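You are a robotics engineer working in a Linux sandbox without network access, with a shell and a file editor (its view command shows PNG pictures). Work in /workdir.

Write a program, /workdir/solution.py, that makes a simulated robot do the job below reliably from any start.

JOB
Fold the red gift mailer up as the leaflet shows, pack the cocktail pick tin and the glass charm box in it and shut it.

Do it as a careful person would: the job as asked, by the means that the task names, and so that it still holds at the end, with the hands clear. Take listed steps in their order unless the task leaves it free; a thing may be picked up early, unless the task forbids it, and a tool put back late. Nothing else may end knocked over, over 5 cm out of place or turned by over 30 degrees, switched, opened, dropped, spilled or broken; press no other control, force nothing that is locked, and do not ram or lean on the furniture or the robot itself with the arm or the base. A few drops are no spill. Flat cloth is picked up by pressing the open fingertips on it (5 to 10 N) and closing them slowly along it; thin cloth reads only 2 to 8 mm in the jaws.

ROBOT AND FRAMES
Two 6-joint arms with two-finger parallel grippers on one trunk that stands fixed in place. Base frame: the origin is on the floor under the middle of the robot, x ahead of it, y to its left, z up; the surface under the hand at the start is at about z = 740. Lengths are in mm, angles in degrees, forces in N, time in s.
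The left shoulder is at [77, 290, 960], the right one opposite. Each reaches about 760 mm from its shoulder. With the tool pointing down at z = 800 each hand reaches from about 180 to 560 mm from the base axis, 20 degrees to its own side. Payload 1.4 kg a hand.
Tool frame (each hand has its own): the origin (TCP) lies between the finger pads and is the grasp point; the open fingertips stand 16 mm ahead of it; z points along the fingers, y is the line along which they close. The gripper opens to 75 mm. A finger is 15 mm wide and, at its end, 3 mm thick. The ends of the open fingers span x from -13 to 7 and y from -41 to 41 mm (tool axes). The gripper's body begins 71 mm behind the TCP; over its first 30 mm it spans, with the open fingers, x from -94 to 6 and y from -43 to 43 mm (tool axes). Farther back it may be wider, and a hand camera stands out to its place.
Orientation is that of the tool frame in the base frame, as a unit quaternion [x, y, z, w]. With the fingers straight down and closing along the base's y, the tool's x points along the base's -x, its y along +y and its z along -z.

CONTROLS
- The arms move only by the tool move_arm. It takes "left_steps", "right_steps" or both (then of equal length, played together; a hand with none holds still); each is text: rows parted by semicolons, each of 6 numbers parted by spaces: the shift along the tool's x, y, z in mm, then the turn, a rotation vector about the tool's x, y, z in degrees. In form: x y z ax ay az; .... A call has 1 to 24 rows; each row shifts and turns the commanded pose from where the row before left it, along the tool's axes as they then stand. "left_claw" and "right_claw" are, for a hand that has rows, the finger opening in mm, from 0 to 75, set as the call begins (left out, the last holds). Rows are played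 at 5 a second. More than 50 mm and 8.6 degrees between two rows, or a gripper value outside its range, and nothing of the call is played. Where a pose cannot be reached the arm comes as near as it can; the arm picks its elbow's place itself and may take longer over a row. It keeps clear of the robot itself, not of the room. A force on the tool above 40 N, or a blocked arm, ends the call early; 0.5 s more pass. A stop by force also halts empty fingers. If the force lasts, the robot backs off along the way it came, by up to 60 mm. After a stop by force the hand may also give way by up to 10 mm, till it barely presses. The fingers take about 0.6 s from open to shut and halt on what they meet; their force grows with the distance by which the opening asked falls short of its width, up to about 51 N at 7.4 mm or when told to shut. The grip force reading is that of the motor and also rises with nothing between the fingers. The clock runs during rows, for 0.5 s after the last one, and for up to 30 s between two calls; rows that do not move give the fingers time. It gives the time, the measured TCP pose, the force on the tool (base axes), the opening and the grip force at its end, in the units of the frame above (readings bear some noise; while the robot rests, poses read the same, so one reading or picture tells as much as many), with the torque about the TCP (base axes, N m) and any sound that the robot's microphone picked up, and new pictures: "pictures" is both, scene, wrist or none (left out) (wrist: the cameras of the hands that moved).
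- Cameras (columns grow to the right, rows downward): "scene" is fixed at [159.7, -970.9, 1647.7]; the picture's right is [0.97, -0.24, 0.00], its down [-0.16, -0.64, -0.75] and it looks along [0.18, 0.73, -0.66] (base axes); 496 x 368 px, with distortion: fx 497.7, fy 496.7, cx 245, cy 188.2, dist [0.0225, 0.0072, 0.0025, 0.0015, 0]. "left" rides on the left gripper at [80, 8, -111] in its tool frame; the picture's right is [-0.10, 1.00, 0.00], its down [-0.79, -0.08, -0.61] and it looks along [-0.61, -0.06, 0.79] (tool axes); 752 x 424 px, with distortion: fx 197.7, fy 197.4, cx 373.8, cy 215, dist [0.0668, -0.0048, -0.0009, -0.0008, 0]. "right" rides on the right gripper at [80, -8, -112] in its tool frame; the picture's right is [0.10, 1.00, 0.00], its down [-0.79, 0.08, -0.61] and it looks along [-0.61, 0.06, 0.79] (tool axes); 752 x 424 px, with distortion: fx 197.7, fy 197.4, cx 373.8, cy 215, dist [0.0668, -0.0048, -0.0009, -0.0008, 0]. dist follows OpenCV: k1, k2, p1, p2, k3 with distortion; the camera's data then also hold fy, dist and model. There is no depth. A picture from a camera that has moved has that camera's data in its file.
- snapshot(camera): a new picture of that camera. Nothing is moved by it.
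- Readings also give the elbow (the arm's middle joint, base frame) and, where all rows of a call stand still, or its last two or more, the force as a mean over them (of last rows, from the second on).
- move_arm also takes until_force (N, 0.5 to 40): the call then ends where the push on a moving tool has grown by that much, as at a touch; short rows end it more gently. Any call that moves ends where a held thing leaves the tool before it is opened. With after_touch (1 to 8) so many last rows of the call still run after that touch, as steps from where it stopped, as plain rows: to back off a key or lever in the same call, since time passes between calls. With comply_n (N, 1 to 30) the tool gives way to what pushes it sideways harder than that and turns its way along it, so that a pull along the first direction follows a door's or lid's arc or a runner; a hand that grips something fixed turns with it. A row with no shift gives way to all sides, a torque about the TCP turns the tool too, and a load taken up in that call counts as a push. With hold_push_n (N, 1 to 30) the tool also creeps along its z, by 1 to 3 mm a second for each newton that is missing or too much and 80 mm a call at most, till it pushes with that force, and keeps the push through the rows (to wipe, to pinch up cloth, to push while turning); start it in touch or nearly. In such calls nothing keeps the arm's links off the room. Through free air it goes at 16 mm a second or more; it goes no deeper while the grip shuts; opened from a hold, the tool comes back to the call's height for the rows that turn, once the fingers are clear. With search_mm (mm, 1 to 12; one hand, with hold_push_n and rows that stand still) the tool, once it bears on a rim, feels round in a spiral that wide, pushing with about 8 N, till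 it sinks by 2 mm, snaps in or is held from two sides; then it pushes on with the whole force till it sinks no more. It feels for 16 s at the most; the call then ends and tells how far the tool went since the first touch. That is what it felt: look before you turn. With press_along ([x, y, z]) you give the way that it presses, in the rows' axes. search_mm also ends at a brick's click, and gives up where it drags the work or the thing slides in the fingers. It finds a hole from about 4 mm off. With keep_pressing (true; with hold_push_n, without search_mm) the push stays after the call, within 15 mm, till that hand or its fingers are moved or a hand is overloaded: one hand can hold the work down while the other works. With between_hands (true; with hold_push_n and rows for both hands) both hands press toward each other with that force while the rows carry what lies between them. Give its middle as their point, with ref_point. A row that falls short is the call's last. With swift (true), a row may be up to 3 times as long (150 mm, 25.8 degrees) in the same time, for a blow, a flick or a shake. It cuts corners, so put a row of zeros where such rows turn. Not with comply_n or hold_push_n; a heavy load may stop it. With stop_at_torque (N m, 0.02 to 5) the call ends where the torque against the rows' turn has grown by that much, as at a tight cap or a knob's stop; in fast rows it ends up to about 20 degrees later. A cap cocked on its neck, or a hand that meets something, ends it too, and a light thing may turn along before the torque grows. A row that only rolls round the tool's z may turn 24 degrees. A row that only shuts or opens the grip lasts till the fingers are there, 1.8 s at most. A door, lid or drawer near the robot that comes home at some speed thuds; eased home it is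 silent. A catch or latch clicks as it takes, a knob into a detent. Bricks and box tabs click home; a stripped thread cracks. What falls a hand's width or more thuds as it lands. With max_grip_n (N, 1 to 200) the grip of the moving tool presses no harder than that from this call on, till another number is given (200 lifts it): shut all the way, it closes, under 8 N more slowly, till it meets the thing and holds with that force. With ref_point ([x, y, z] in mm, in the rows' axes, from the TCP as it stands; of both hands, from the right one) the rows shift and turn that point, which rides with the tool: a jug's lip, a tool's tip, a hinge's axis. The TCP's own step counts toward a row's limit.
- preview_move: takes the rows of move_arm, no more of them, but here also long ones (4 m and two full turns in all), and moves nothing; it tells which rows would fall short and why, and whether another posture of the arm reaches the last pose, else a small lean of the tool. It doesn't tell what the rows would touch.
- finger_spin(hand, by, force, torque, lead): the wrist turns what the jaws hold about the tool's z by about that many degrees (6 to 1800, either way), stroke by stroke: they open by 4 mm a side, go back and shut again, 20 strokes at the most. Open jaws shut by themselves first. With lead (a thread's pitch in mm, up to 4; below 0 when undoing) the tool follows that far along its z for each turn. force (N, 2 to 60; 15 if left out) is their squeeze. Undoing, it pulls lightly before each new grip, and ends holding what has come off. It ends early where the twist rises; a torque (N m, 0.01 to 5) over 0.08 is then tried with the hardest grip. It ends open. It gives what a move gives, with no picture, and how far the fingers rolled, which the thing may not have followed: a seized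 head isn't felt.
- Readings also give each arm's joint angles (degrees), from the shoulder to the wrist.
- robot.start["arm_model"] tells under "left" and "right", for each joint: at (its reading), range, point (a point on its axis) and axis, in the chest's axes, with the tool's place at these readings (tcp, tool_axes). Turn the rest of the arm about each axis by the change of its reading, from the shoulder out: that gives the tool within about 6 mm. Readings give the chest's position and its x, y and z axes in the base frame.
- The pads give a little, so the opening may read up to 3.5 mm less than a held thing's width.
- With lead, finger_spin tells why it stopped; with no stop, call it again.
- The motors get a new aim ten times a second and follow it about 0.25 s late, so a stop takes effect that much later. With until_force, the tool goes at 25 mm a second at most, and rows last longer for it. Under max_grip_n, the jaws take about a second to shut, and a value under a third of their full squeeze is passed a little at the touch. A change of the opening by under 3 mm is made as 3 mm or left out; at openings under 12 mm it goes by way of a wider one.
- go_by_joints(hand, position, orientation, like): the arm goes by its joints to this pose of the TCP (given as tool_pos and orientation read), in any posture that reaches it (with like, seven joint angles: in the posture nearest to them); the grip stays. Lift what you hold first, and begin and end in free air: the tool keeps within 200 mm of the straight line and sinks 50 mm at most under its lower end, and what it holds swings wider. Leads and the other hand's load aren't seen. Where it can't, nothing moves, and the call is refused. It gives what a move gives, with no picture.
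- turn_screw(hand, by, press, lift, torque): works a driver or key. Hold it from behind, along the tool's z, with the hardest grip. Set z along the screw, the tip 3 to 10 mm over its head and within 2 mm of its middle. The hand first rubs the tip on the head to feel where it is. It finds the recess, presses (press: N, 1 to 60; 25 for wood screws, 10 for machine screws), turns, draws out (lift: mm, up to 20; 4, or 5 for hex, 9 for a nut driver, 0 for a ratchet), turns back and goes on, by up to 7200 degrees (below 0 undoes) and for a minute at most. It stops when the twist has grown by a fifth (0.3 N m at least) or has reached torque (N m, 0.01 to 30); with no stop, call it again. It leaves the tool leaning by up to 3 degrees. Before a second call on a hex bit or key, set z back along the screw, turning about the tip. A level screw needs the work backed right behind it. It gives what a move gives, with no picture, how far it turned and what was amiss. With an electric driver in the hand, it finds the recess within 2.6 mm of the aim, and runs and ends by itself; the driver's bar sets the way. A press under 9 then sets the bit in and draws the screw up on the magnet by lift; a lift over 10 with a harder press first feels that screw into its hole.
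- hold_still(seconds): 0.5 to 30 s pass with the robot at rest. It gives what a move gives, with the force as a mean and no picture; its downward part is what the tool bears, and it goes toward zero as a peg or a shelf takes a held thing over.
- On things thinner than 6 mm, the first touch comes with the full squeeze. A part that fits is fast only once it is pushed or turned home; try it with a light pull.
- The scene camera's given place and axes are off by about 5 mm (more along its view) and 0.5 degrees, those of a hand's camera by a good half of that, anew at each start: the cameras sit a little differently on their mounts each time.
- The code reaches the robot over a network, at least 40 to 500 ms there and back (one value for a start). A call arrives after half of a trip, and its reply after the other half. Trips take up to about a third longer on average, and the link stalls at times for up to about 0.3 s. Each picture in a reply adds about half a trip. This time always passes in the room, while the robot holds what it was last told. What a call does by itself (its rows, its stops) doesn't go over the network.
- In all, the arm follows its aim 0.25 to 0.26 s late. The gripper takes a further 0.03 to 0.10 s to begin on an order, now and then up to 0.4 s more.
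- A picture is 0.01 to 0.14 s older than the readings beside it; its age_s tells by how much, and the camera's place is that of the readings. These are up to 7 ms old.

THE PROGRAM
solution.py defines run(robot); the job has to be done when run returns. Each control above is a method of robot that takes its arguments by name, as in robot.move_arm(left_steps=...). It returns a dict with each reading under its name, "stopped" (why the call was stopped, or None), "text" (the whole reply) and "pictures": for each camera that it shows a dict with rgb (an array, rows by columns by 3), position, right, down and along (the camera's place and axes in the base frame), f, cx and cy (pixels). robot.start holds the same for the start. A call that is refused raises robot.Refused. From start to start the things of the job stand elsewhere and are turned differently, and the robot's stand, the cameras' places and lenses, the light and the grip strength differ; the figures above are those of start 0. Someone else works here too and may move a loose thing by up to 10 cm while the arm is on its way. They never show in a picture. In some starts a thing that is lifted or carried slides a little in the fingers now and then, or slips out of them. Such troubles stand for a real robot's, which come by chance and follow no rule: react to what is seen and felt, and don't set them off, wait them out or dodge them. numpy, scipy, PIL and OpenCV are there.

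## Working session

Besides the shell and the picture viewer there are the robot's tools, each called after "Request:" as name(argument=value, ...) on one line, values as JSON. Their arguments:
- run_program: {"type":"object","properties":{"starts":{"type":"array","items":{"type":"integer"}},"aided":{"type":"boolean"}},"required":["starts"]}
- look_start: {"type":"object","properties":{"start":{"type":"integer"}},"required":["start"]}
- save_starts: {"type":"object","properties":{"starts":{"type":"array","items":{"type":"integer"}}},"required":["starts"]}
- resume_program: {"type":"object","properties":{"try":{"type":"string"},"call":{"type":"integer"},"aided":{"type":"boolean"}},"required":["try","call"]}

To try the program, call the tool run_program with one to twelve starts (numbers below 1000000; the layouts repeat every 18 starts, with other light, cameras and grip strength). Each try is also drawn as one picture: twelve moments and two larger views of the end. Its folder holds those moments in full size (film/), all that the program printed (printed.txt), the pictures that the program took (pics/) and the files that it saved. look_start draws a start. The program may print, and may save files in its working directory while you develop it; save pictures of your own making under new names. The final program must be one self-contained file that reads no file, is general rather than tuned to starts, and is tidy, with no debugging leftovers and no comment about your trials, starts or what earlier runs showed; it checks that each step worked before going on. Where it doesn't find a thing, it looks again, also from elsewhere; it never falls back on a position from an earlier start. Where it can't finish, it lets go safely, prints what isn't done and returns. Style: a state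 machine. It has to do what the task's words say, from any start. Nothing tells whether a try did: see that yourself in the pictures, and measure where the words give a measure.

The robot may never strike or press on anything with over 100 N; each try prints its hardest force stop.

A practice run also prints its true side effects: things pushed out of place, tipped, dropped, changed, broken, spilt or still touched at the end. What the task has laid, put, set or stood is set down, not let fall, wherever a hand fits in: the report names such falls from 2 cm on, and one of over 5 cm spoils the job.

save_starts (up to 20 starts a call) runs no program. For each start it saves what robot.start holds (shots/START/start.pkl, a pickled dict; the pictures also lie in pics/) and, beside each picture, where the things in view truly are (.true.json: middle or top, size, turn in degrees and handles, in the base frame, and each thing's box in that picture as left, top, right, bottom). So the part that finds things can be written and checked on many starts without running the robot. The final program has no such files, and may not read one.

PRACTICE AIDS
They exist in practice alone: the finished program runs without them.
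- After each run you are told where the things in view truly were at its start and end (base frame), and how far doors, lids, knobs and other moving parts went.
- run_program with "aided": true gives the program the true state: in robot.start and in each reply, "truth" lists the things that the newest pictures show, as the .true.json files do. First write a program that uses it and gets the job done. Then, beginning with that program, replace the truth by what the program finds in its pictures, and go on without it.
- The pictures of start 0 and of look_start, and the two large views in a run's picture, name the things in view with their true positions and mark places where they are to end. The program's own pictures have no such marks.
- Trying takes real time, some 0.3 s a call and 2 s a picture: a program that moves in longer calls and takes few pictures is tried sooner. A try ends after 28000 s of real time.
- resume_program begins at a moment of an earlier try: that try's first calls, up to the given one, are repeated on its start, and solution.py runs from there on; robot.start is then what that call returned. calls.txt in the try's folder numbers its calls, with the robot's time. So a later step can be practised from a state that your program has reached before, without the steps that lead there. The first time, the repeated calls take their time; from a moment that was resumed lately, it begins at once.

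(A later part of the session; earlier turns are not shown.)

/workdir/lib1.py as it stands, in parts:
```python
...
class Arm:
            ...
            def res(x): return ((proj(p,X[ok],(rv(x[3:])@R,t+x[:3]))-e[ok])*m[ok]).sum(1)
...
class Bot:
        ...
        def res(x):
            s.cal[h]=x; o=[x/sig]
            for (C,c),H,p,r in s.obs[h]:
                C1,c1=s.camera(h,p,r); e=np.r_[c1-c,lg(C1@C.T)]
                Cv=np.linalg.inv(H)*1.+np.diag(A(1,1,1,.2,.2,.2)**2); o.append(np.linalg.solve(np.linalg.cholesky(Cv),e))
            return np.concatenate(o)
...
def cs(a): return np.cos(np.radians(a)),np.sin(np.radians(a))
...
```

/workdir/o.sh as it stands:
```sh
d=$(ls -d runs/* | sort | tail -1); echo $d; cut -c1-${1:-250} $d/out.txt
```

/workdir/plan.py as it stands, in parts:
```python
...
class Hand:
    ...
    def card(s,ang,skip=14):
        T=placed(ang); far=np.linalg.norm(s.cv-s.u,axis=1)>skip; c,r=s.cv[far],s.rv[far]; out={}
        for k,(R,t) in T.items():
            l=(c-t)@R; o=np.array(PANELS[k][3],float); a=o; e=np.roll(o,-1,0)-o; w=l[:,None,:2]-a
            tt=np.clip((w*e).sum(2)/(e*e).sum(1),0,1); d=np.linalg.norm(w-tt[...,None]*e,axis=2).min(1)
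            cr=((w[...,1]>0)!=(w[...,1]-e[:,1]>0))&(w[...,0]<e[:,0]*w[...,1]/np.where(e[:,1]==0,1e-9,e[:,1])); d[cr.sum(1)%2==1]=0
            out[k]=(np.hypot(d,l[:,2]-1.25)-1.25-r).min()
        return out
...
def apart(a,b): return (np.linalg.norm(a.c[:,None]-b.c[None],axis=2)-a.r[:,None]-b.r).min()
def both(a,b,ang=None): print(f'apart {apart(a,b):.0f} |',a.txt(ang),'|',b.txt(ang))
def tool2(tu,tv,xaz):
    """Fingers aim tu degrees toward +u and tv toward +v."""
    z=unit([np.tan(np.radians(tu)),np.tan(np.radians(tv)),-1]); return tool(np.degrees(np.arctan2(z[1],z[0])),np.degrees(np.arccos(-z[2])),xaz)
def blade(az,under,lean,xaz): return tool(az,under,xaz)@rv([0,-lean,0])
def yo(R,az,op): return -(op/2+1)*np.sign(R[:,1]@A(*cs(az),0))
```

Request:
resume_program(try="runs/034_start10", call=93, aided=true)

```text
start 10: the program ran to its end; ended at 351 s after 26 calls; force stops 0; side effects: gift box left inner is still touched; picture: runs/035_start10/film.png
truly, at the start (base frame, mm): red gift mailer middle [364.0, 6.0, 741.0], turned -83.0 degrees; cocktail pick tin middle [413.0, 258.0, 749.0], turned -40.0 degrees; red gift mailer inside top [368.0, 6.0, 743.0], turned -83.0 degrees; glass charm box middle [423.0, -311.0, 750.0], turned -116.0 degrees; red gift mailer left wall top middle [344.0, 165.0, 741.0], turned to 0.0 degrees (shut 90.0, open 0.0); red gift mailer left inner wall middle [340.0, 199.0, 741.0], turned to 0.0 degrees (shut 90.0, open 0.0); red gift mailer right front ear middle [293.0, -119.0, 741.0], turned to -0.0 degrees (shut 90.0, open 0.0); red gift mailer left outer wall middle [349.0, 130.0, 741.0], turned to -0.0 degrees (shut 90.0, open 0.0); red gift mailer right outer wall middle [380.0, -118.0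, 741.0], turned to -0.0 degrees (shut 90.0, open 0.0); red gift mailer right wall top middle [384.0, -153.0, 741.0], turned to 0.0 degrees (shut 90.0, open 0.0); red gift mailer right inner wall middle [389.0, -187.0, 741.0], turned to 0.0 degrees (shut 90.0, open 0.0); red gift mailer left back ear middle [436.0, 131.0, 741.0], turned to 0.0 degrees (shut 90.0, open 0.0); red gift mailer left front ear middle [264.0, 109.0, 741.0], turned to -0.0 degrees (shut 90.0, open 0.0); red gift mailer front wall middle [277.0, -5.0, 741.0], turned to 0.0 degrees (shut 90.0, open 0.0); red gift mailer right back ear middle [465.0, -97.0, 741.0], turned to 0.0 degrees (shut 90.0, open 0.0); red gift mailer left lid wing middle [525.0, 132.0, 741.0], turned to 0.0 degrees (shut 90.0, open 0.0)
truly, at the end (base frame, mm): red gift mailer middle [371.0, 4.0, 742.0], turned -85.0 degrees; cocktail pick tin middle [413.0, 258.0, 749.0], turned -40.0 degrees; red gift mailer inside top [375.0, 4.0, 743.0], turned -85.0 degrees; glass charm box middle [423.0, -311.0, 750.0], turned -116.0 degrees; red gift mailer left inner wall middle [354.0, 197.0, 741.0], turned to 0.2 degrees (shut 90.0, open 0.0); red gift mailer left wall top middle [357.0, 163.0, 741.0], turned to -0.2 degrees (shut 90.0, open 0.0); red gift mailer left outer wall middle [360.0, 128.0, 742.0], turned to 0.0 degrees (shut 90.0, open 0.0); red gift mailer right lid wing middle [449.0, -95.0, 847.0], turned to -1.5 degrees (shut 90.0, open 0.0); red gift mailer left back ear middle [435.0, 125.0, 766.0], turned to -6.2 degrees (shut 90.0, open 0.0); red gift mailer left front ear middle [274.0, 110.0, 742.0], turned to 1.4 degrees (shut 90.0, open 0.0); red gift mailer right back ear middle [457.0, -104.0, 765.0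], turned to -8.7 degrees (shut 90.0, open 0.0); red gift mailer left lid wing middle [428.0, 114.0, 846.0], turned to 4.4 degrees (shut 90.0, open 0.0); red gift mailer right inner wall middle [389.0, -190.0, 742.0], turned to 0.0 degrees (shut 90.0, open 0.0); red gift mailer right wall top middle [386.0, -156.0, 742.0], turned to 0.2 degrees (shut 90.0, open 0.0); red gift mailer right outer wall middle [382.0, -121.0, 742.0], turned to -0.0 degrees (shut 90.0, open 0.0); red gift mailer lid middle [439.0, 10.0, 846.0], turned to 53.2 degrees (shut 90.0, open 0.0)
truly, parts that move: red gift mailer left wall top turns from 90 (shut) to 0 (open) degrees: 0 at the start, -0.2 to 0.2 on the way, -0.2 at the end; red gift mailer left inner wall turns from 90 (shut) to 0 (open) degrees: 0 at the start, 0 to 0.2 on the way, 0.2 at the end; red gift mailer right front ear turns from 90 (shut) to 0 (open) degrees: -0 at the start, -0 to 0.2 on the way, 0.2 at the end; red gift mailer left outer wall turns from 90 (shut) to 0 (open) degrees: -0 at the start, -0 to 0.2 on the way, 0 at the end; red gift mailer right outer wall turns from 90 (shut) to 0 (open) degrees: -0 at the start, -0 to 0.3 on the way, -0 at the end; red gift mailer right wall top turns from 90 (shut) to 0 (open) degrees: 0 at the start, 0 to 0.2 on the way, 0.2 at the end; red gift mailer right inner wall turns from 90 (shut) to 0 (open) degrees: 0 at the start, 0 to 0 on the way, 0 at the end; red gift mailer left back ear turns from 90 (shut) to 0 (open) degrees: 0 at the start, -28.4 to 0 on the way, -6.2 at the end
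```

```bash
cd /workdir; sh o.sh
```

```text
runs/035_start10
bw 76.55857731910163
press 5 [54.2  0.3 56.9] bw 138.8 bw=138 lbe=-4 llw=4 l=8 rbe=-4 rlw=1 M(0 0 2 y0 t0)
held 15 [54.8 -3.1 55.7] bw 141.3 bw=141 lbe=-10 llw=4 l=8 rbe=-10 rlw=1 M(0 0 2 y0 t0)
rest 82.9 lbe=0 llw=4 l=5 rbe=0 rlw=1
rest 82.9 lbe=0 llw=4 l=5 rbe=0 rlw=1
press 5 [55.4  2.3 56.3] bw 138.6 bw=138 lbe=-4 llw=4 l=8 rbe=-4 rlw=1 M(0 0 1 y0 t0)
held 30 [54.7 -3.5 54.3] bw 142.4 bw=142 lbe=-13 llw=4 l=8 rbe=-13 rlw=1 M(0 0 1 y0 t0)
rest 84.4 llw=4 l=5 rlw=1
rest 84.4 llw=4 l=5 rlw=1
press 10 [ 52.6 -14.8  56.1] bw 140.7 bw=141 lbe=-7 l=24 rbe=-7 rlw=1 M(0 -1 1 y0 t0)
held 30 [ 58.3 -31.   49. ] bw 148.3 bw=148 lbe=-28 l=22 rbe=-28 rlw=1 M(0 -1 2 y0 t0)
rest 89.7 lbe=-13 llw=4 l=9 rbe=-13 rlw=1
rest 89.7 lbe=-13 llw=4 l=9 rbe=-13 rlw=1
press 18 [  90.4 -107.8   25.8] bw 145.1 lbe=-23 llw=4 l=40 rlw=3 M(1 -9 2 y-2 t0)
held 5 [  98.6 -121.4   21.6] bw 144.2 lbe=-21 llw=4 l=35 rlw=2 M(1 -9 2 y-2 t0)
rest 59.1 lbe=-8 lfe=1 llw=4 l=51 rbe=-8 rlw=0
rest 59.1 lbe=-8 lfe=1 llw=4 l=51 rbe=-8 rlw=0
press 18 [  99.2 -114.9   22. ] bw 108.2 lbe=-9 lfe=1 llw=4 tf=1 M(-4 20 2 y5 t0)
held 30 [  99.8 -116.8   21.3] bw 108.2 lbe=-9 lfe=1 llw=4 tf=1 M(-4 20 2 y5 t0)
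rest 59.0 lbe=-6 lfe=1 llw=4 l=53 rbe=-8 rlw=-1
rest 59.0 lbe=-6 lfe=1 llw=4 l=53 rbe=-8 rlw=-1
```

```bash
cd /workdir; cat > t8.py <<'E'
exec(open('plan.py').read())
X=355; rng=np.random.default_rng(0); res=[]
def path(up,lean):
    R=blade(90,10,lean,0); y=yo(R,90,56)
    return [Hand('right',A(up,-56.5-63*cs(t)[0],63*cs(t)[1]+1),R,56,y,F=(0,8 if t<30 else 3,0),X=X) for t in (0,45)]
PP={(up,l):path(up,l) for up in (30,50,70) for l in (0,10,20)}
for i in range(500):
    u,v=rng.uniform(-40,60),rng.uniform(-35,25); tu,tv,xaz=rng.uniform(15,55),rng.uniform(-5,25),rng.uniform(170,290)
    H=Hand('left',A(u,v,4),tool2(tu,tv,xaz),0,0,F=(0,-3,-28),X=X); k=H.card({'bw':88,'l':5}); c=min(k[x] for x in ('bw','l','tf','llw','rlw','lbe'))
    if H.jm<12 or H.plate<20 or c<8 or H.table<8: continue
    for (up,l),P in PP.items():
        ap=min(apart(H,p) for p in P)
        if ap>20: res.append((abs(up-u),up,l,u,v,tu,tv,xaz,ap,H.plate,c,H.jm,H.table))
for l in (0,10,20):
    for r in sorted(x for x in res if x[2]==l)[:6]: print(np.round(r))
E
python3 t8.py
```

```text
[ 40.  70.  10.  30. -17.  46.  12. 181.  25.  41.  22.  39.  14.]
[ 13.  70.  20.  57. -31.  46.   9. 186.  31.  43.  28.  43.  13.]
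[ 20.  50.  20.  30. -17.  46.  12. 181.  34.  41.  22.  39.  14.]
[ 23.  70.  20.  47.  -8.  45.  11. 181.  34.  52.  10.  45.  17.]
[ 23.  50.  20.  27. -21.  43.   9. 174.  29.  33.  24.  40.  19.]
[ 28.  70.  20.  42.   2.  39.  20. 195.  25.  41.  18.  46.  21.]
[ 34.  70.  20.  36. -14.  38.  19. 187.  21.  38.  41.  42.  20.]
```

```bash
cd /workdir; sed -i "s/u,v=rng.uniform(-40,60),rng.uniform(-35,25); tu,tv,xaz=rng.uniform(15,55),rng.uniform(-5,25),rng.uniform(170,290)/u,v=rng.uniform(-10,70),rng.uniform(-15,45); tu,tv,xaz=rng.uniform(10,45),rng.uniform(-20,10),rng.uniform(170,290)/; s/{'bw':88,'l':5}/{'bw':33,'l':5}/" t8.py; python3 t8.py
```

```text
[  4.  50.   0.  54.  20.  15. -17. 209.  21. 178.  22.  21.  25.]
[ 24.  30.   0.  54.  20.  15. -17. 209.  22. 178.  22.  21.  25.]
[ 29.  70.   0.  41.  -5.  39.   0. 283.  21.  30.  12.  61.  14.]
[ 33.  70.   0.  37.  -8.  43.   1. 269.  26.  27.  17.  59.  17.]
[ 36.  70.   0.  34.  21.  40. -16. 219.  27. 138.  22.  55.  18.]
[ 37.  30.   0.  -7.  -7.  39.   1. 288.  25.  32.  11.  54.  13.]
[  1.  50.  10.  49.  41.  24.  -9. 232.  22. 141.   8.  40.  24.]
[  4.  30.  10.  34.  21.  40. -16. 219.  26. 138.  22.  55.  18.]
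[  5.  70.  10.  65.   9.  32. -15. 233.  25. 118.  17.  48.  21.]
[  5.  70.  10.  65.  31.  33. -15. 223.  36. 150.  12.  44.  20.]
[  7.  70.  10.  63.  35.  40. -17. 205.  33. 168.  15.  50.  18.]
[  8.  50.  10.  42.  32.  20. -18. 198.  21. 188.  16.  28.  24.]
[  0.  30.  20.  30.  13.  25.  -9. 252.  26.  97.  10.  50.  22.]
[  1.  70.  20.  69.   1.  39. -15. 240.  23.  94.  13.  53.  18.]
[  1.  30.  20.  29.  35.  16. -16. 198.  21. 188.  14.  28.  26.]
[  1.  50.  20.  49.  41.  24.  -9. 232.  35. 141.   8.  40.  24.]
[  2.  50.  20.  52.  34.  24. -11. 203.  22. 171.  16.  39.  24.]
[  2.  30.  20.  32.  -1.  37. -15. 239.  20.  98.  15.  57.  18.]
```

```bash
cd /workdir; cat > t8.py <<'E'
exec(open('plan.py').read())
X=355
for hu,hv,RH,op in ((-25,12,tool2(30,0,270),0),(-25,20,tool2(30,-8,250),0),(-30,25,tool2(30,-10,200),0)):
  H=Hand('left',A(hu,hv,4),RH,op,0,F=(0,-3,-28),X=X)
  for t,r,lean in ((0,63,8),(45,63,8),(45,63,25),(90,55,28),(140,48,28)):
    R=blade(90,10,lean,0); y=yo(R,90,56)
    print(t,lean,end=' '); both(Hand('right',A(45,-56.5-r*cs(t)[0],r*cs(t)[1]+1),R,56,y,F=(0,8 if t<30 else 3,0),X=X),H,{'fw':t,'bw':33,'l':4})
E
python3 t8.py
```

```text
0 8 apart 48 | r J3:51 plate 67 tab 12 fw:9 base:10 rfe:40 | l J3:64 plate 59 tab 21 base:7 l:16 llw:16
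45 8 apart 46 | r J3:56 plate 63 tab 56 fw:9 rfe:40 base:54 | l J3:64 plate 59 tab 21 base:7 l:16 llw:16
45 25 apart 75 | r J3:40 plate 64 tab 55 fw:10 rfe:35 base:53 | l J3:64 plate 59 tab 21 base:7 l:16 llw:16
90 28 apart 75 | r J3:47 plate 111 tab 65 fw:2 rfe:31 base:63 | l J3:64 plate 59 tab 21 base:7 l:16 llw:16
140 28 apart 78 | r J3:53 plate 144 tab 41 fw:8 rfe:32 base:39 | l J3:64 plate 59 tab 21 base:7 fw:13 l:16
0 8 apart 54 | r J3:51 plate 67 tab 12 fw:9 base:10 rfe:40 | l J4:57 plate 102 tab 22 base:8 l:8 llw:14
45 8 apart 52 | r J3:56 plate 63 tab 56 fw:9 rfe:40 base:54 | l J4:57 plate 102 tab 22 base:8 l:8 llw:14
45 25 apart 76 | r J3:40 plate 64 tab 55 fw:10 rfe:35 base:53 | l J4:57 plate 102 tab 22 base:8 l:8 llw:14
90 28 apart 62 | r J3:47 plate 111 tab 65 fw:2 rfe:31 base:63 | l J4:57 plate 102 tab 22 base:8 l:8 llw:14
140 28 apart 53 | r J3:53 plate 144 tab 41 fw:8 rfe:32 base:39 | l J4:57 plate 102 tab 22 base:8 l:8 llw:14
0 8 apart 24 | r J3:51 plate 67 tab 12 fw:9 base:10 rfe:40 | l J4:53 plate 150 tab 23 base:11 bw:24 lbe:44
45 8 apart 34 | r J3:56 plate 63 tab 56 fw:9 rfe:40 base:54 | l J4:53 plate 150 tab 23 base:11 bw:24 lbe:44
45 25 apart 49 | r J3:40 plate 64 tab 55 fw:10 rfe:35 base:53 | l J4:53 plate 150 tab 23 base:11 bw:24 lbe:44
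90 28 apart 40 | r J3:47 plate 111 tab 65 fw:2 rfe:31 base:63 | l J4:53 plate 150 tab 23 base:11 bw:24 lbe:44
140 28 apart 37 | r J3:53 plate 144 tab 41 fw:8 rfe:32 base:39 | l J4:53 plate 150 tab 23 base:11 fw:22 bw:24
```

```bash
cd /workdir && ls && cat lib1.py && cat o.sh
```

```text
avg.npy
cam.py
col0.py
col1.py
col2.py
colS.pkl
colx.npy
crop.py
e1.py
e10.py
e11.py
e12.py
e13.py
e14.py
e15.py
e16.py
e17.py
e18.py
e19.py
e2.py
e3.py
e4.py
e5.py
e6.py
e7.py
e8.py
e9.py
fit0.py
fit1.py
fits.pkl
geo0.py
kin.py
lay.pkl
lib0.py
lib1.py
model.py
mont.py
o.sh
out.txt
pics
plan.py
runs
shots
solution.py
start0
t1.py
t2.py
t3.py
t4.py
t5.py
t6.py
t7.py
t8.py
v
import numpy as np, cv2, pickle, time, json
from scipy.spatial.transform import Rotation as Rot
from scipy.ndimage import map_coordinates, gaussian_filter
np.set_printoptions(precision=1, suppress=True, linewidth=220)
SIDES=('left','right'); J6=[0,1,3,4,5,6]; A=lambda *x: np.array(x,float)
def rv(v):
    v=np.radians(np.asarray(v,float)); t=np.sqrt(v@v)
    if t<1e-12: return np.eye(3)
    a=v/t; K=np.array([[0,-a[2],a[1]],[a[2],0,-a[0]],[-a[1],a[0],0]]); return np.eye(3)+np.sin(t)*K+(1-np.cos(t))*K@K
def lg(R): return np.degrees(cv2.Rodrigues(R)[0].ravel())
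def unit(v): v=np.array(v,float); return v/np.linalg.norm(v)
def frame(z,x):
    z=unit(z); x=unit(np.array(x,float)-np.dot(x,z)*z); return np.column_stack([x,np.cross(z,x),z])
DOWN=frame([0,0,-1],[-1,0,0]); TIP=A(0,0,16)
KP=A(80,80,80,10,10,10); FLEX=A(.05,.03,.08,.55,.3,.3); FR=A(.4,.8,.6,.45,.45,.35)
class Arm:
    def __init__(s,m,chest):
        s.at=np.array(m['at'])[J6]; s.P=np.array(m['point'])[J6]+chest; s.A=np.array(m['axis'])[J6]; s.A/=np.linalg.norm(s.A,axis=1)[:,None]
        s.tcp=np.array(m['tcp'])+chest; s.R=Rot.from_matrix(np.array(m['tool_axes']).T).as_matrix(); s.rng=np.array(m['range'])[J6]
    def fk(s,q,full=False):
        R=np.eye(3); t=np.zeros(3); P=[];Ax=[]
        for i in range(6):
            P.append(R@s.P[i]+t); Ax.append(R@s.A[i])
            Q=rv(s.A[i]*(q[i]-s.at[i])); t=t+R@(s.P[i]-Q@s.P[i]); R=R@Q
        return (R@s.tcp+t,R@s.R)+((np.array(P),np.array(Ax)) if full else ())
    def jac(s,q):
        p,R,P,Ax=s.fk(q,True); return p,R,np.vstack([np.cross(Ax,p-P).T*np.pi/180,Ax.T])
    def ik(s,p,R,q):
        q=np.array(q,float); W=A(1,1,1,3,3,3)
        for it in range(40):
            p0,R0,J=s.jac(q); e=np.r_[p-p0,lg(R@R0.T)]*W
            if e@e<1e-4: break
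            J=J*W[:,None]; d=np.linalg.solve(J.T@J+1e-3*np.eye(6),J.T@e); q+=d*min(1,25/abs(d).max())
        return q,np.sqrt(e@e)
    def margin(s,q): return np.minimum(q-s.rng[:,0],s.rng[:,1]-q)
    def sag(s,q):
        p,R,P,Ax=s.fk(q,True)
        ms=[(1,1.2,(P[1]+P[2])/2),(2,1.0,(P[2]+P[3])/2),(3,0.45,P[4]),(4,0.4,P[5]),(5,0.7,P[5]+R[:,2]*40)]
        return np.array([sum(m*((c[0]-P[i,0])*Ax[i,1]-(c[1]-P[i,1])*Ax[i,0]) for j,m,c in ms if j>=i) for i in range(6)])*9.81e-3*A(0,.03,.08,.55,.3,0)
def camRt(p): return np.column_stack([p['right'],p['down'],p['along']]),np.array(p['position'],float)
def proj(p,X,Rt):
    X=(np.asarray(X,float)-Rt[1])@Rt[0]; z=np.maximum(X[...,2],1)
    x=X[...,0]/z; y=X[...,1]/z; k1,k2,p1,p2,k3=p['dist']; r2=np.minimum(x*x+y*y,9)
    g=1+k1*r2+k2*r2**2+k3*r2**3
    return np.stack([p['f']*(x*g+2*p1*x*y+p2*(r2+2*x*x))+p['cx'],p['fy']*(y*g+p1*(r2+2*y*y)+2*p2*x*y)+p['cy']],-1)
HALF=[(0,-109.5),(5,-110.8),(8.7,-114.5),(10,-119.5),(90,-119.5),(90,-117),(115,-116),(141,-102),(141,-59),(141,-56.5),(156.3,-56.5),(156.3,-53),(163,-52.5),(223,-50),
 (223,50),(163,52.5),(156.3,53),(156.3,56.5),(141,56.5),(141,59),(141,101),(116,115),(90,117),(90,119.5),(82.3,119.5),(100,125.5),(118,141),(134.5,166),(134.5,201),(82.3,219),(82.3,228),(77,228),(77,262),(74,273),(66,280),(55,283),(0,283)]
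def samples(half,step=4):
    P=np.array(half,float); P=np.vstack([P,(P*[-1,1])[::-1][1:-1]]); pts=[];nr=[]
    for i in range(len(P)):
        a,b=P[i],P[(i+1)%len(P)]; L=np.linalg.norm(b-a)
        if L<9: continue
        k=int((L-4)//step)+1; d=(b-a)/L
        for t in np.linspace(3,L-3,k): pts.append([*(a+t*d),2.5]); nr.append([d[1],-d[0],0])
    return np.array(pts),np.array(nr)
BX,BN=samples(HALF)
def edges(p,X,N,Rt,rng,ch):
    q=proj(p,X,Rt); n=proj(p,X+0.5*N,Rt)-q
    T=np.cross(N,[0,0,1.]); t=proj(p,X+0.5*T,Rt)-q; t/=np.linalg.norm(t,axis=1)[:,None]+1e-9
    m=np.stack([t[:,1],-t[:,0]],1); m*=np.sign((m*n).sum(1))[:,None]
    s=np.arange(-rng-3,rng+3.01,0.5); g=q[:,None]+s[None,:,None]*m[:,None]; H,W=ch[0].shape; Xc=(X-Rt[1])@Rt[0]
    ok=(g[...,0].min(1)>1)&(g[...,0].max(1)<W-2)&(g[...,1].min(1)>1)&(g[...,1].max(1)<H-2)&(Xc[:,2]>0.3*np.linalg.norm(Xc,axis=1))
    r,G=[map_coordinates(c,[g[...,1],g[...,0]],order=1,mode='nearest') for c in ch]
    d=r[:,:-4]-r[:,4:]; d=d[:,4:-4]; k=d.argmax(1); i=np.arange(len(k))
    kk=np.clip(k,1,d.shape[1]-2); a,b,c=d[i,kk-1],d[i,kk],d[i,kk+1]
    off=s[kk+6]+0.5*np.clip(0.5*(a-c)/np.minimum(a-2*b+c,-1e-6),-1,1)
    ok&=(k==kk)&(r[i,kk+1]>0.42)&(r[i,kk+11]<0.36)&(G[i,kk+11]>0.9*G[i,kk+1])&(b>0.08)
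    return ok,q+off[:,None]*m,m
def chans(p):
    f=gaussian_filter(p['rgb'].astype(np.float32),(0.7,0.7,0)); return (f[...,0]-f[...,1])/(f[...,0]+10),f[...,1]
def fitcam(p,X,N,Rt,rngs=(20,12,7,4,3,3)):
    R,t=Rt; ch=chans(p)
    for rng in rngs:
        ok,e,m=edges(p,X,N,(R,t),rng,ch)
        if ok.sum()<20: return None
        for it in range(3):
            def res(x): return ((proj(p,X[ok],(rv(x[3:])@R,t+x[:3]))-e[ok])*m[ok]).sum(1)
            r0=res(np.zeros(6)); J=np.stack([(res(np.eye(6)[k]*0.01)-r0)/0.01 for k in range(6)],1)
            w=1/(1+(r0/(0.2*rng))**2); Hs=J.T@(w[:,None]*J); x=-np.linalg.solve(Hs+0.01*np.eye(6),J.T@(w*r0))
            R=rv(x[3:])@R; t=t+x[:3]
    return (R,t),ok,r0,Hs
class Bot:
    def __init__(s,robot):
        s.r=robot; s.last=robot.start; s.log=[robot.start]; s.out=open('out.txt','w'); s.n=0
        s.arm={h:Arm(robot.start['arm_model'][h],A(0,0,960)) for h in SIDES} if 'arm_model' in robot.start else None
        s.cmd={h:s.meas(h) for h in SIDES}
        s.cal={h:np.zeros(12) for h in SIDES}; s.obs={h:[] for h in SIDES}; s.loc={h:np.zeros(3) for h in SIDES}
        s.aim={}; s.qaim={}; s.tau={h:np.zeros(6) for h in SIDES}; s.Fi={h:np.zeros(3) for h in SIDES}; s.ff=1; s.fr={h:np.zeros(6) for h in SIDES}; s.bias={h:np.zeros(6) for h in SIDES}; s.T={}; s.note(robot.start)
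    def dump(s,name):
        pickle.dump({k:getattr(s,k) for k in ('tau','arm','cmd','cal','obs','loc','T','M','n','aim','qaim','fr','bias','Fi')}|{'arm':{h:vars(a) for h,a in s.arm.items()}},open(name+'.pkl','wb'))
    def load(s,path):
        d=pickle.load(open(path,'rb')); s.__dict__.update(d); s.arm={}
        for h in SIDES: s.arm[h]=Arm.__new__(Arm); s.arm[h].__dict__.update(d['arm'][h])
    def p(s,*a): print(*a,file=s.out,flush=True)
    def note(s,r):
        for t in r.get('truth',[]): s.T[t['name'].replace('red gift mailer ','')]=dict(t,n=s.n)
    def call(s,name,**kw):
        r=getattr(s.r,name)(**kw); s.log.append(r); s.n+=1; s.note(r)
        if 'left_tool_pos' in r: s.last=r
        return r
    def truth_pose(s):
        m=s.T['red gift mailer']; s.M=(A(*m['centre'][:2],740),rv([0,0,m['yaw']]))
    def W(s,*u): return s.M[0]+s.M[1]@A(*u)
    def meas(s,h,r=None):
        r=r or s.last; return np.array(r[h+'_tool_pos'],float),Rot.from_quat(r[h+'_orientation']).as_matrix()
    def q(s,h,r=None): return np.array((r or s.last)[h+'_joint angles'])[J6]
    def true(s,h,r=None):
        a=s.arm[h]; p,R=s.meas(h,r); q,_=a.ik(p,R,s.q(h,r)); p,R=a.fk(q+s.cal[h][:6]+a.sag(q)-(s.tau[h]*FLEX if r is None else 0)); return p+s.loc[h],R
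    def tip(s,h,y=0):
        p,R=s.true(h); return s.M[1].T@(p+R@(TIP+[0,y,0])-s.M[0])
    def toread(s,h,p,R,q):
        a=s.arm[h]; qt,e=a.ik(p-s.loc[h],R,q+s.cal[h][:6]); q=qt-s.cal[h][:6]-a.sag(qt); return *a.fk(q),q,e
    def camera(s,h,pic,r=None):
        p0,R0=s.meas(h,r); C,c=camRt(pic); p,R=s.true(h,r); m=s.cal[h][6:]
        return R@rv(m[3:])@R0.T@C, p+R@(R0.T@(c-p0)+m[:3])
    def calib(s,h,pic,X=None,N=None):
        X=BX if X is None else X; N=BN if N is None else N
        f=fitcam(pic,X@s.M[1].T+s.M[0],N@s.M[1].T,s.camera(h,pic))
        if f is None or np.median(abs(f[2]))>.5: s.p('calib failed'); return
        s.obs[h].append((f[0],f[3],{k:pic[k] for k in pic if k!='rgb'},{k:v for k,v in s.last.items() if k.startswith(h)}))
        sig=A(2,2,2,3.5,2,3,.7,.7,1.5,.3,.3,.3)
        def res(x):
            s.cal[h]=x; o=[x/sig]
            for (C,c),H,p,r in s.obs[h]:
                C1,c1=s.camera(h,p,r); e=np.r_[c1-c,lg(C1@C.T)]
                Cv=np.linalg.inv(H)*1.+np.diag(A(1,1,1,.2,.2,.2)**2); o.append(np.linalg.solve(np.linalg.cholesky(Cv),e))
            return np.concatenate(o)
        x=s.cal[h].copy()
        for it in range(2):
            r0=res(x); J=np.stack([(res(x+np.eye(12)[k]*.05)-r0)/.05 for k in range(12)],1); x=x-np.linalg.lstsq(J,r0,rcond=None)[0]
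        r0=res(x); s.p('calib',h,f[1].sum(),x,r0[-6:])
    def rows(s,h,way,lin,ang):
        a=s.arm[h]; cp,cR=s.cmd[h]; out=[]
        if s.aim.get(h) is None:
            p,R=s.true(h); s.aim[h]=(p+R@TIP,R,np.zeros(3))
        p,R,F=s.aim[h]; q=s.q(h); qp=s.toread(h,p-R@TIP,R,q)[2]
        for w_ in way:
            p1,R1=w_[:2]; F1=w_[2] if len(w_)>2 else np.zeros(3)
            w=lg(R.T@R1); k=max(1,int(np.ceil(max(np.linalg.norm(p1-p)/lin,np.linalg.norm(w)/ang,np.linalg.norm(F1-F)/2.5)-.05)))
            for i in range(1,k+1):
                Ri=R@rv(w*i/k); pi=p+(p1-p)*i/k; _,_,q,e=s.toread(h,pi-Ri@TIP,Ri,q)
                t,Q,P,Ax=a.fk(q,True)
                tau=np.cross(Ax,t+Q@TIP-P)@(F+(F1-F)*i/k)/1000
                s.fr[h]=np.clip(s.fr[h]+(q-qp)*2,-FR,FR); qp=q
                s.tau[h]=tau; qc=q+np.degrees(tau/KP)+tau*FLEX+s.fr[h]*s.ff+s.bias[h]; np_,nR=a.fk(qc)
                if e>.5 or a.margin(qc).min()<5: s.p('  LIMIT',h,qc,round(e,1))
                d=np.r_[cR.T@(np_-cp),lg(cR.T@nR)]; m=int(np.ceil(max(np.linalg.norm(d[:3])/49,np.linalg.norm(d[3:])/8.5,.1)))
                for _ in range(m):
                    out.append(np.r_[cR.T@(np_-cp)/(m-_),d[3:]/m]); cp=cp+cR@out[-1][:3]; cR=cR@rv(d[3:]/m)
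            p,R,F=p1,R1,F1
        s.aim[h]=(p,R,F); s.qaim[h]=q
        return out
    def P(s,u,R,F=(0,0,0),y=0):
        return (s.M[0]+s.M[1]@(np.array(u,float)-R[:,1]*y),s.M[1]@R,s.M[1]@np.array(F,float))
    def go(s,left=None,right=None,lin=35,ang=7.5,still=0,**kw):
        rows={h:s.rows(h,w if isinstance(w,list) else [w],lin,ang) for h,w in (('left',left),('right',right)) if w is not None}
        n=max(len(r) for r in rows.values())+still
        for h in rows: rows[h]+= [np.zeros(6)]*(n-len(rows[h]))
        pics=kw.pop('pictures',None)
        for i in range(0,n,24):
            a={h+'_steps':';'.join(' '.join('%.3f'%x for x in r) for r in rows[h][i:i+24]) for h in rows}
            if pics and i+24>=n: a['pictures']=pics
            s.call('move_arm',**a,**kw)
            for h in rows:
                p,R=s.cmd[h]
                for r in rows[h][i:i+24]: p=p+R@r[:3]; R=R@rv(r[3:])
                s.cmd[h]=(p,R)
            ex=[l for l in s.last['text'].split('\n') if not any(l.startswith(k) for k in ('clock','left_','right_','chest','left joints allow','right joints allow'))]
            if ex: s.p('   >>',ex)
            if s.last['stopped'] or any('out of reach' in l for l in ex):
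                for h in rows: s.cmd[h]=s.meas(h); s.aim[h]=None
                raise Halt
            s.last['cmd']=dict(s.cmd); s.last['fr']=dict(s.fr); s.last['aim']=dict(s.aim)
        return s.last
    def settle(s,h,u,R,n=2,tol=1,y=0,**kw):
        s.go(**{h:s.P(u,R,y=y)},**kw)
        for i in range(n):
            if np.linalg.norm(u-s.tip(h,y))<tol: break
            q=s.arm[h].ik(*s.meas(h),s.q(h))[0]; s.bias[h]=s.bias[h]+(s.qaim[h]-q)*.8; s.go(**{h:s.P(u,R,y=y)})
    def force(s,h):
        a=s.arm[h]; q=a.ik(*s.meas(h),s.q(h))[0]; qc=a.ik(*s.cmd[h],q)[0]; t,Q,P,Ax=a.fk(q,True)
        J=np.cross(Ax,t+Q@TIP-P)/1000/KP[:,None]; w=1/FR
        return s.M[1].T@np.linalg.lstsq(J*w[:,None],np.radians(qc-q-s.bias[h])*w,rcond=None)[0]
    def ang(s):
        return ' '.join(''.join(w[0] for w in k.split())+'=%d'%t['now'] for k,t in sorted(s.T.items()) if 'now' in t and t['n']==s.n and abs(t['now'])>.5)
    def show(s,tag='',hs=SIDES,y=0):
        o=f"{s.n} {tag}"
        for h in hs:
            p,R=s.true(h); Q=s.M[1].T
            o+=f" | {h[0]} {s.tip(h,y)}"+(f" e{Q@(p+R@TIP-s.aim[h][0])}" if s.aim.get(h) else '')+f" F{s.force(h)}"
        m=s.T['red gift mailer']; d=s.M[1].T@(m['centre']-s.M[0])
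        s.p(o,'|',s.ang(),'M(%d %d %d %d %d)'%(*d.round(),m['yaw'],m['tilt']) if m['n']==s.n else '')
    def snap(s,c): return s.call('snapshot',camera=c)['pictures'][c]
    def save(s): pickle.dump(s.log,open('log.pkl','wb'))
def tool(az,tilt,xaz):
    """Fingers point down, leaning so that they aim toward azimuth az by tilt; tool x (camera side) toward azimuth xaz."""
    a=np.radians(az); return rv(A(np.sin(a),-np.cos(a),0)*tilt)@frame([0,0,-1],[np.cos(np.radians(xaz)),np.sin(np.radians(xaz)),0])
PARK={'left':(A(330,330,900),DOWN),'right':(A(330,-330,900),DOWN)}
def prologue(b):
    b.truth_pose(); b.go(**PARK,left_claw=0,right_claw=0,pictures='scene')
    for h,sg in (('left',-1),('right',1)):
        for u,R in (([sg*60,40,100],tool(90,10,-90+sg*20)),([sg*20,60,70],tool(90+sg*80,25,-90+sg*80)),([sg*10,20,80],tool(90-sg*40,15,-90-sg*30)),([sg*60,0,60],tool(90,30,-90))):
            b.go(**{h:b.P(u,R)},pictures='wrist',still=1); b.calib(h,b.last['pictures'][h])
        b.go(**{h:PARK[h]})
def cs(a): return np.cos(np.radians(a)),np.sin(np.radians(a))
def scoop(b,h,edge,az,r0,xaz,steps,t0=10,F=5,y0=16,tag='scoop'):
    """edge: point on the free edge; az: way to the hinge; steps: (angle, radius, push, tilt)"""
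    d=A(*cs(az),0); E=A(*edge,0); Z=A(0,0,1); R=tool(az,t0,xaz); y=-y0*np.sign(R[:,1]@d)
    b.go(**{h:b.P(E-10*d+20*Z,R,y=y),h+'_claw':30})
    b.settle(h,E-9*d+8*Z,R,y=y,n=1)
    b.go(**{h:b.P(E-8*d,R,-3*Z,y)},lin=3,still=1); z0=b.tip(h,y)[2]
    b.go(**{h:[b.P(E-7*d+z0*Z,R,-1.5*Z,y),b.P(E+z0*Z,R,F*d-1.5*Z,y)]},lin=3); b.show(tag+' push',[h],y)
    E=E+d*((b.tip(h,y)-E)@d)+z0*Z
    way=[]
    for a,r,f,t in steps:
        c,s=cs(a); e=-d*c+Z*s; way.append(b.P(E+r0*d+r*e,tool(az,t,xaz),-f*e,y))
    b.go(**{h:way},lin=6); b.show(tag+' lift',[h],y)
    return y
class W:
    """Waypoint: fingertip u, tool R, set force F, finger offset y, constrained direction n."""
    def __init__(s,u,R,F=(0,0,0),y=0,n=None): s.u=np.array(u,float); s.R=R; s.F=np.array(F,float); s.y=y; s.n=None if n is None else unit(n)
def stiff(b,h):
    t,Q,P,Ax=b.arm[h].fk(b.q(h),True); J=np.cross(Ax,t+Q@TIP-P)@b.M[1]/1000
    return np.linalg.inv(J.T@(J/KP[:,None]))/1000
def track(b,left=None,right=None,cap=8,gain=.8,keep=False,tag=None,lin=12,hold=None,**kw):
    ways={h:(w if isinstance(w,list) else [w]) for h,w in (('left',left),('right',right)) if w is not None}
    if not hasattr(b,'Fi'): b.Fi={h:np.zeros(3) for h in SIDES}
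    for h in ways:
        if not keep and h!=hold: b.Fi[h]=np.zeros(3)
    for i in range(max(len(w) for w in ways.values())):
        cur={h:w[min(i,len(w)-1)] for h,w in ways.items()}; a={}
        for h,w in cur.items():
            u=w.u
            if w.n is not None: u=u+w.n*((b.tip(h,w.y)-u)@w.n if getattr(w,'float',False) else 0); b.Fi[h]-=w.n*(b.Fi[h]@w.n)
            a[h]=b.P(u,w.R,w.F+b.Fi[h],w.y)
        b.go(**a,lin=lin,**kw)
        for h,w in cur.items():
            e=w.u-b.tip(h,w.y); Pn=np.eye(3) if w.n is None else np.eye(3)-np.outer(w.n,w.n)
            F=b.Fi[h]+gain*Pn@stiff(b,h)@Pn@e; b.Fi[h]=F*min(1,cap/(np.linalg.norm(F)+1e-9))
        if tag is not None: b.p(b.n,tag,*[f'{h[0]} {b.tip(h,w.y)} e{b.tip(h,w.y)-w.u} Fi{b.Fi[h]}' for h,w in cur.items()],b.ang(),b.mp())
def _mp(s):
    m=s.T['red gift mailer']; d=s.M[1].T@(m['centre']-s.M[0]); y0=np.degrees(np.arctan2(s.M[1][1,0],s.M[1][0,0]))
    return 'M(%d %d %d y%d t%d)'%(*d.round(),round(m['yaw']-y0),m['tilt']) if m['n']==s.n else ''
Bot.mp=_mp
def tool2(tu,tv,xaz):
    """Fingers aim tu degrees toward +u and tv toward +v."""
    z=unit([np.tan(np.radians(tu)),np.tan(np.radians(tv)),-1]); return tool(np.degrees(np.arctan2(z[1],z[0])),np.degrees(np.arccos(-z[2])),xaz)
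def low(R): return 1+max(-7*R[2,0],6*R[2,0])
def engage(b,h,edge,az,R,F=6,y0=31,tag=None):
    d=A(*cs(az),0); E=A(*edge,0); Z=A(0,0,1); y=-y0*np.sign(R[:,1]@d); z0=low(R)
    b.go(**{h:b.P(E-8*d+20*Z,R,y=y),h+'_claw':2*y0-2})
    b.settle(h,E-7*d+(z0+5)*Z,R,y=y,n=1)
    b.go(**{h:b.P(E-6*d+z0*Z,R,-4*Z,y)},lin=3,still=1); z0=b.tip(h,y)[2]
    for f,fz in ((1,3),(3,3),(F,3),(F,1)):
        b.go(**{h:b.P(E+z0*Z,R,f*d-fz*Z,y)},lin=3)
    if tag: b.show(tag+' push z0=%.1f'%z0,[h],y)
    return y,E+d*((b.tip(h,y)-E)@d)+z0*Z
def guard(f):
    def run(robot):
        b=Bot(robot)
        try: f(b)
        except Halt: b.p('HALT')
        b.dump('s1'); b.save()
    return run
class Halt(Exception): pass
def press(b,h,uv,R,N=18,op=0,z=2.5):
    b.go(**{h:b.P([*uv,20],R),h+'_claw':op})
    b.go(**{h:b.P([*uv,z],R,[0,0,-2])},lin=8)
    u=b.tip(h); b.go(**{h:b.P(u,R,[0,0,-N])}); b.Fi[h]=np.zeros(3)
    return W(b.tip(h),R,[0,0,-N],n=[0,0,1])
def blade(az,under,lean,xaz): return tool(az,under,xaz)@rv([0,-lean,0])
def yo(R,az,op): return -(op/2+1)*np.sign(R[:,1]@A(*cs(az),0))
HAND={1:'right',-1:'left'}; Z=A(0,0,1)
def tr(b,ways,**kw): track(b,ways.get('left'),ways.get('right'),**kw)
def lift(b,*hs,dz=25):
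    for h in hs: b.Fi[h]=np.zeros(3)
    R={h:b.M[1].T@b.aim[h][1] for h in hs}
    b.go(**{h:[b.P(b.tip(h),R[h]),b.P(b.tip(h)+dz*Z,R[h])] for h in hs})
def drag(b,X,Y,yaw,N=9,tag=None):
    Rs={HAND[s]:blade(0,0,15,90-90*s) for s in (1,-1)}; U={HAND[s]:A(125*s,-10,2.5) for s in (1,-1)}
    b.go(**{h:b.P(U[h]+30*Z,Rs[h]) for h in SIDES},left_claw=0,right_claw=0)
    b.go(**{h:b.P(U[h]+2*Z,Rs[h],-2*Z) for h in SIDES},lin=8)
    b.go(**{h:b.P(b.tip(h),Rs[h],-N*Z) for h in SIDES}); U={h:b.tip(h) for h in SIDES}
    o,Q=b.M; y0=np.degrees(np.arctan2(Q[1,0],Q[0,0])); d=A(X,Y,740)-o; k=int(max(np.linalg.norm(d)/25,abs(yaw-y0)/7))+1
    for h in SIDES: b.Fi[h]=np.zeros(3)
    for t in list(np.arange(1,k+1)/k)+[1]*5:
        b.M=(o+d*t,rv([0,0,y0+(yaw-y0)*t])); e={h:(U[h]-b.tip(h))*[1,1,0] for h in SIDES}
        if t==1 and max(np.linalg.norm(x) for x in e.values())<4: break
        tr(b,{h:W(U[h],Rs[h],-N*Z+.4*N*e[h]/max(4,np.linalg.norm(e[h])),n=Z) for h in SIDES},keep=True,cap=4,tag=tag)
    lift(b,*SIDES); b.truth_pose(); b.p('dragged',b.M[0],b.T['red gift mailer']['yaw'])
def engage(b,h,edge,az,R,F=6,op=60,tag=None):
    d=A(*cs(az),0); E=A(*edge,0); y=yo(R,az,op); z0=low(R)
    b.go(**{h:b.P(E-13*d+20*Z,R,y=y),h+'_claw':op})
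    b.settle(h,E-13*d+(z0+5)*Z,R,y=y,n=1)
    b.go(**{h:b.P(E-13*d+z0*Z,R,-6*Z,y)},lin=3,still=1); t0=b.tip(h,y); z0=t0[2]
    b.go(**{h:[b.P(E-10*d+z0*Z,R,-3*Z,y),b.P(E-3*d+z0*Z,R,2*d-3*Z,y)]+[b.P(E+z0*Z,R,f*d-3*Z,y) for f in np.arange(2,F+.1,.7)]},lin=1.5); t1=b.tip(h,y)
    b.go(**{h:b.P(E+z0*Z,R,F*d-Z,y)},lin=3); t=b.tip(h,y)
    if tag: b.p(b.n,tag,*['(%.1f %.1f)'%((x-E)@d,x[2]) for x in (t0,t1,t)],b.mp())
    return y,E+d*((t-E)@d)+z0*Z
def yaw_of(b): return np.degrees(np.arctan2(b.M[1][1,0],b.M[1][0,0]))
def fold(b,h,C,e0,t0,r,angles,R,F,y,hold=None,f=0,slack=12,tag=None,cap=9,give=(1,1),side=lambda a:0,**kw):
    """Carries the fingertip round the hinge through C; e0, t0: radial and tangent at 0; F(a): push toward the hinge."""
    e0=np.array(e0,float); t0=np.array(t0,float); ax=np.cross(e0,t0); rad=r if callable(r) else (lambda a:r); dr=dx=0
    for a in angles:
        c,s=cs(a); e=e0*c+t0*s; t=t0*c-e0*s; Ra=R(a) if callable(R) else R
        w={h:b.P(C+(rad(a)+dr)*e+dx*ax,Ra,f*t-(F(a) if callable(F) else F)*e+side(a),y)}
        if hold: w[hold[0]]=b.P(hold[1].u,hold[1].R,hold[1].F+b.Fi[hold[0]],hold[1].y)
        b.go(**w,lin=12,**kw); p=b.tip(h,y)-C; an=np.degrees(np.arctan2(p@t0,p@e0)); an=a+(an-a+180)%360-180; rr=np.hypot(p@t0,p@e0)
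        f=np.clip(f+.7*(t@stiff(b,h)@t)*np.radians(a-an)*rr,-2,cap); dr=np.clip(give[0]*(rr-rad(a)),-slack,slack); dx=np.clip(give[1]*(p@ax),-slack,slack)
        if hold:
            g,H=hold; Pn=np.eye(3)-np.outer(H.n,H.n); G=b.Fi[g]+.8*Pn@stiff(b,g)@Pn@(H.u-b.tip(g,H.y)); b.Fi[g]=G*min(1,8/(np.linalg.norm(G)+1e-9))
        if tag: b.p(b.n,tag,'%d: %.0f r%+.1f x%+.1f f%.1f'%(a,an,rr-rad(a),p@ax,f),b.ang(),b.mp())
    return f
def flick(b,h,C,e0,t0,r,angles,R,F,f,y,side=lambda a:0,lin=14,**kw):
    e0=np.array(e0,float); t0=np.array(t0,float); w=[]
    for a in angles:
        c,s=cs(a); e=e0*c+t0*s; t=t0*c-e0*s
        w.append(b.P(C+r*e,R(a) if callable(R) else R,f(a)*t-F(a)*e+side(a),y))
    b.go(**{h:w},lin=lin,**kw); p=b.tip(h,y)-C
    return np.degrees(np.arctan2(p@t0,p@e0)),np.hypot(p@t0,p@e0)-r
def now(b,k): return b.T[k]['now']
def bwang(b):
    m=b.T['red gift mailer']; Q=rv([0,0,m['yaw']]); t=b.T['lid']; p=Q.T@(np.array(t['centre'])-m['centre']); c,s=cs(t['now'])
    return np.degrees(np.arctan2(p[2],p[1]-56.5)-np.arctan2(54.75*s,63+54.75*c))
d=$(ls -d runs/* | sort | tail -1); echo $d; cut -c1-${1:-250} $d/out.txt
```

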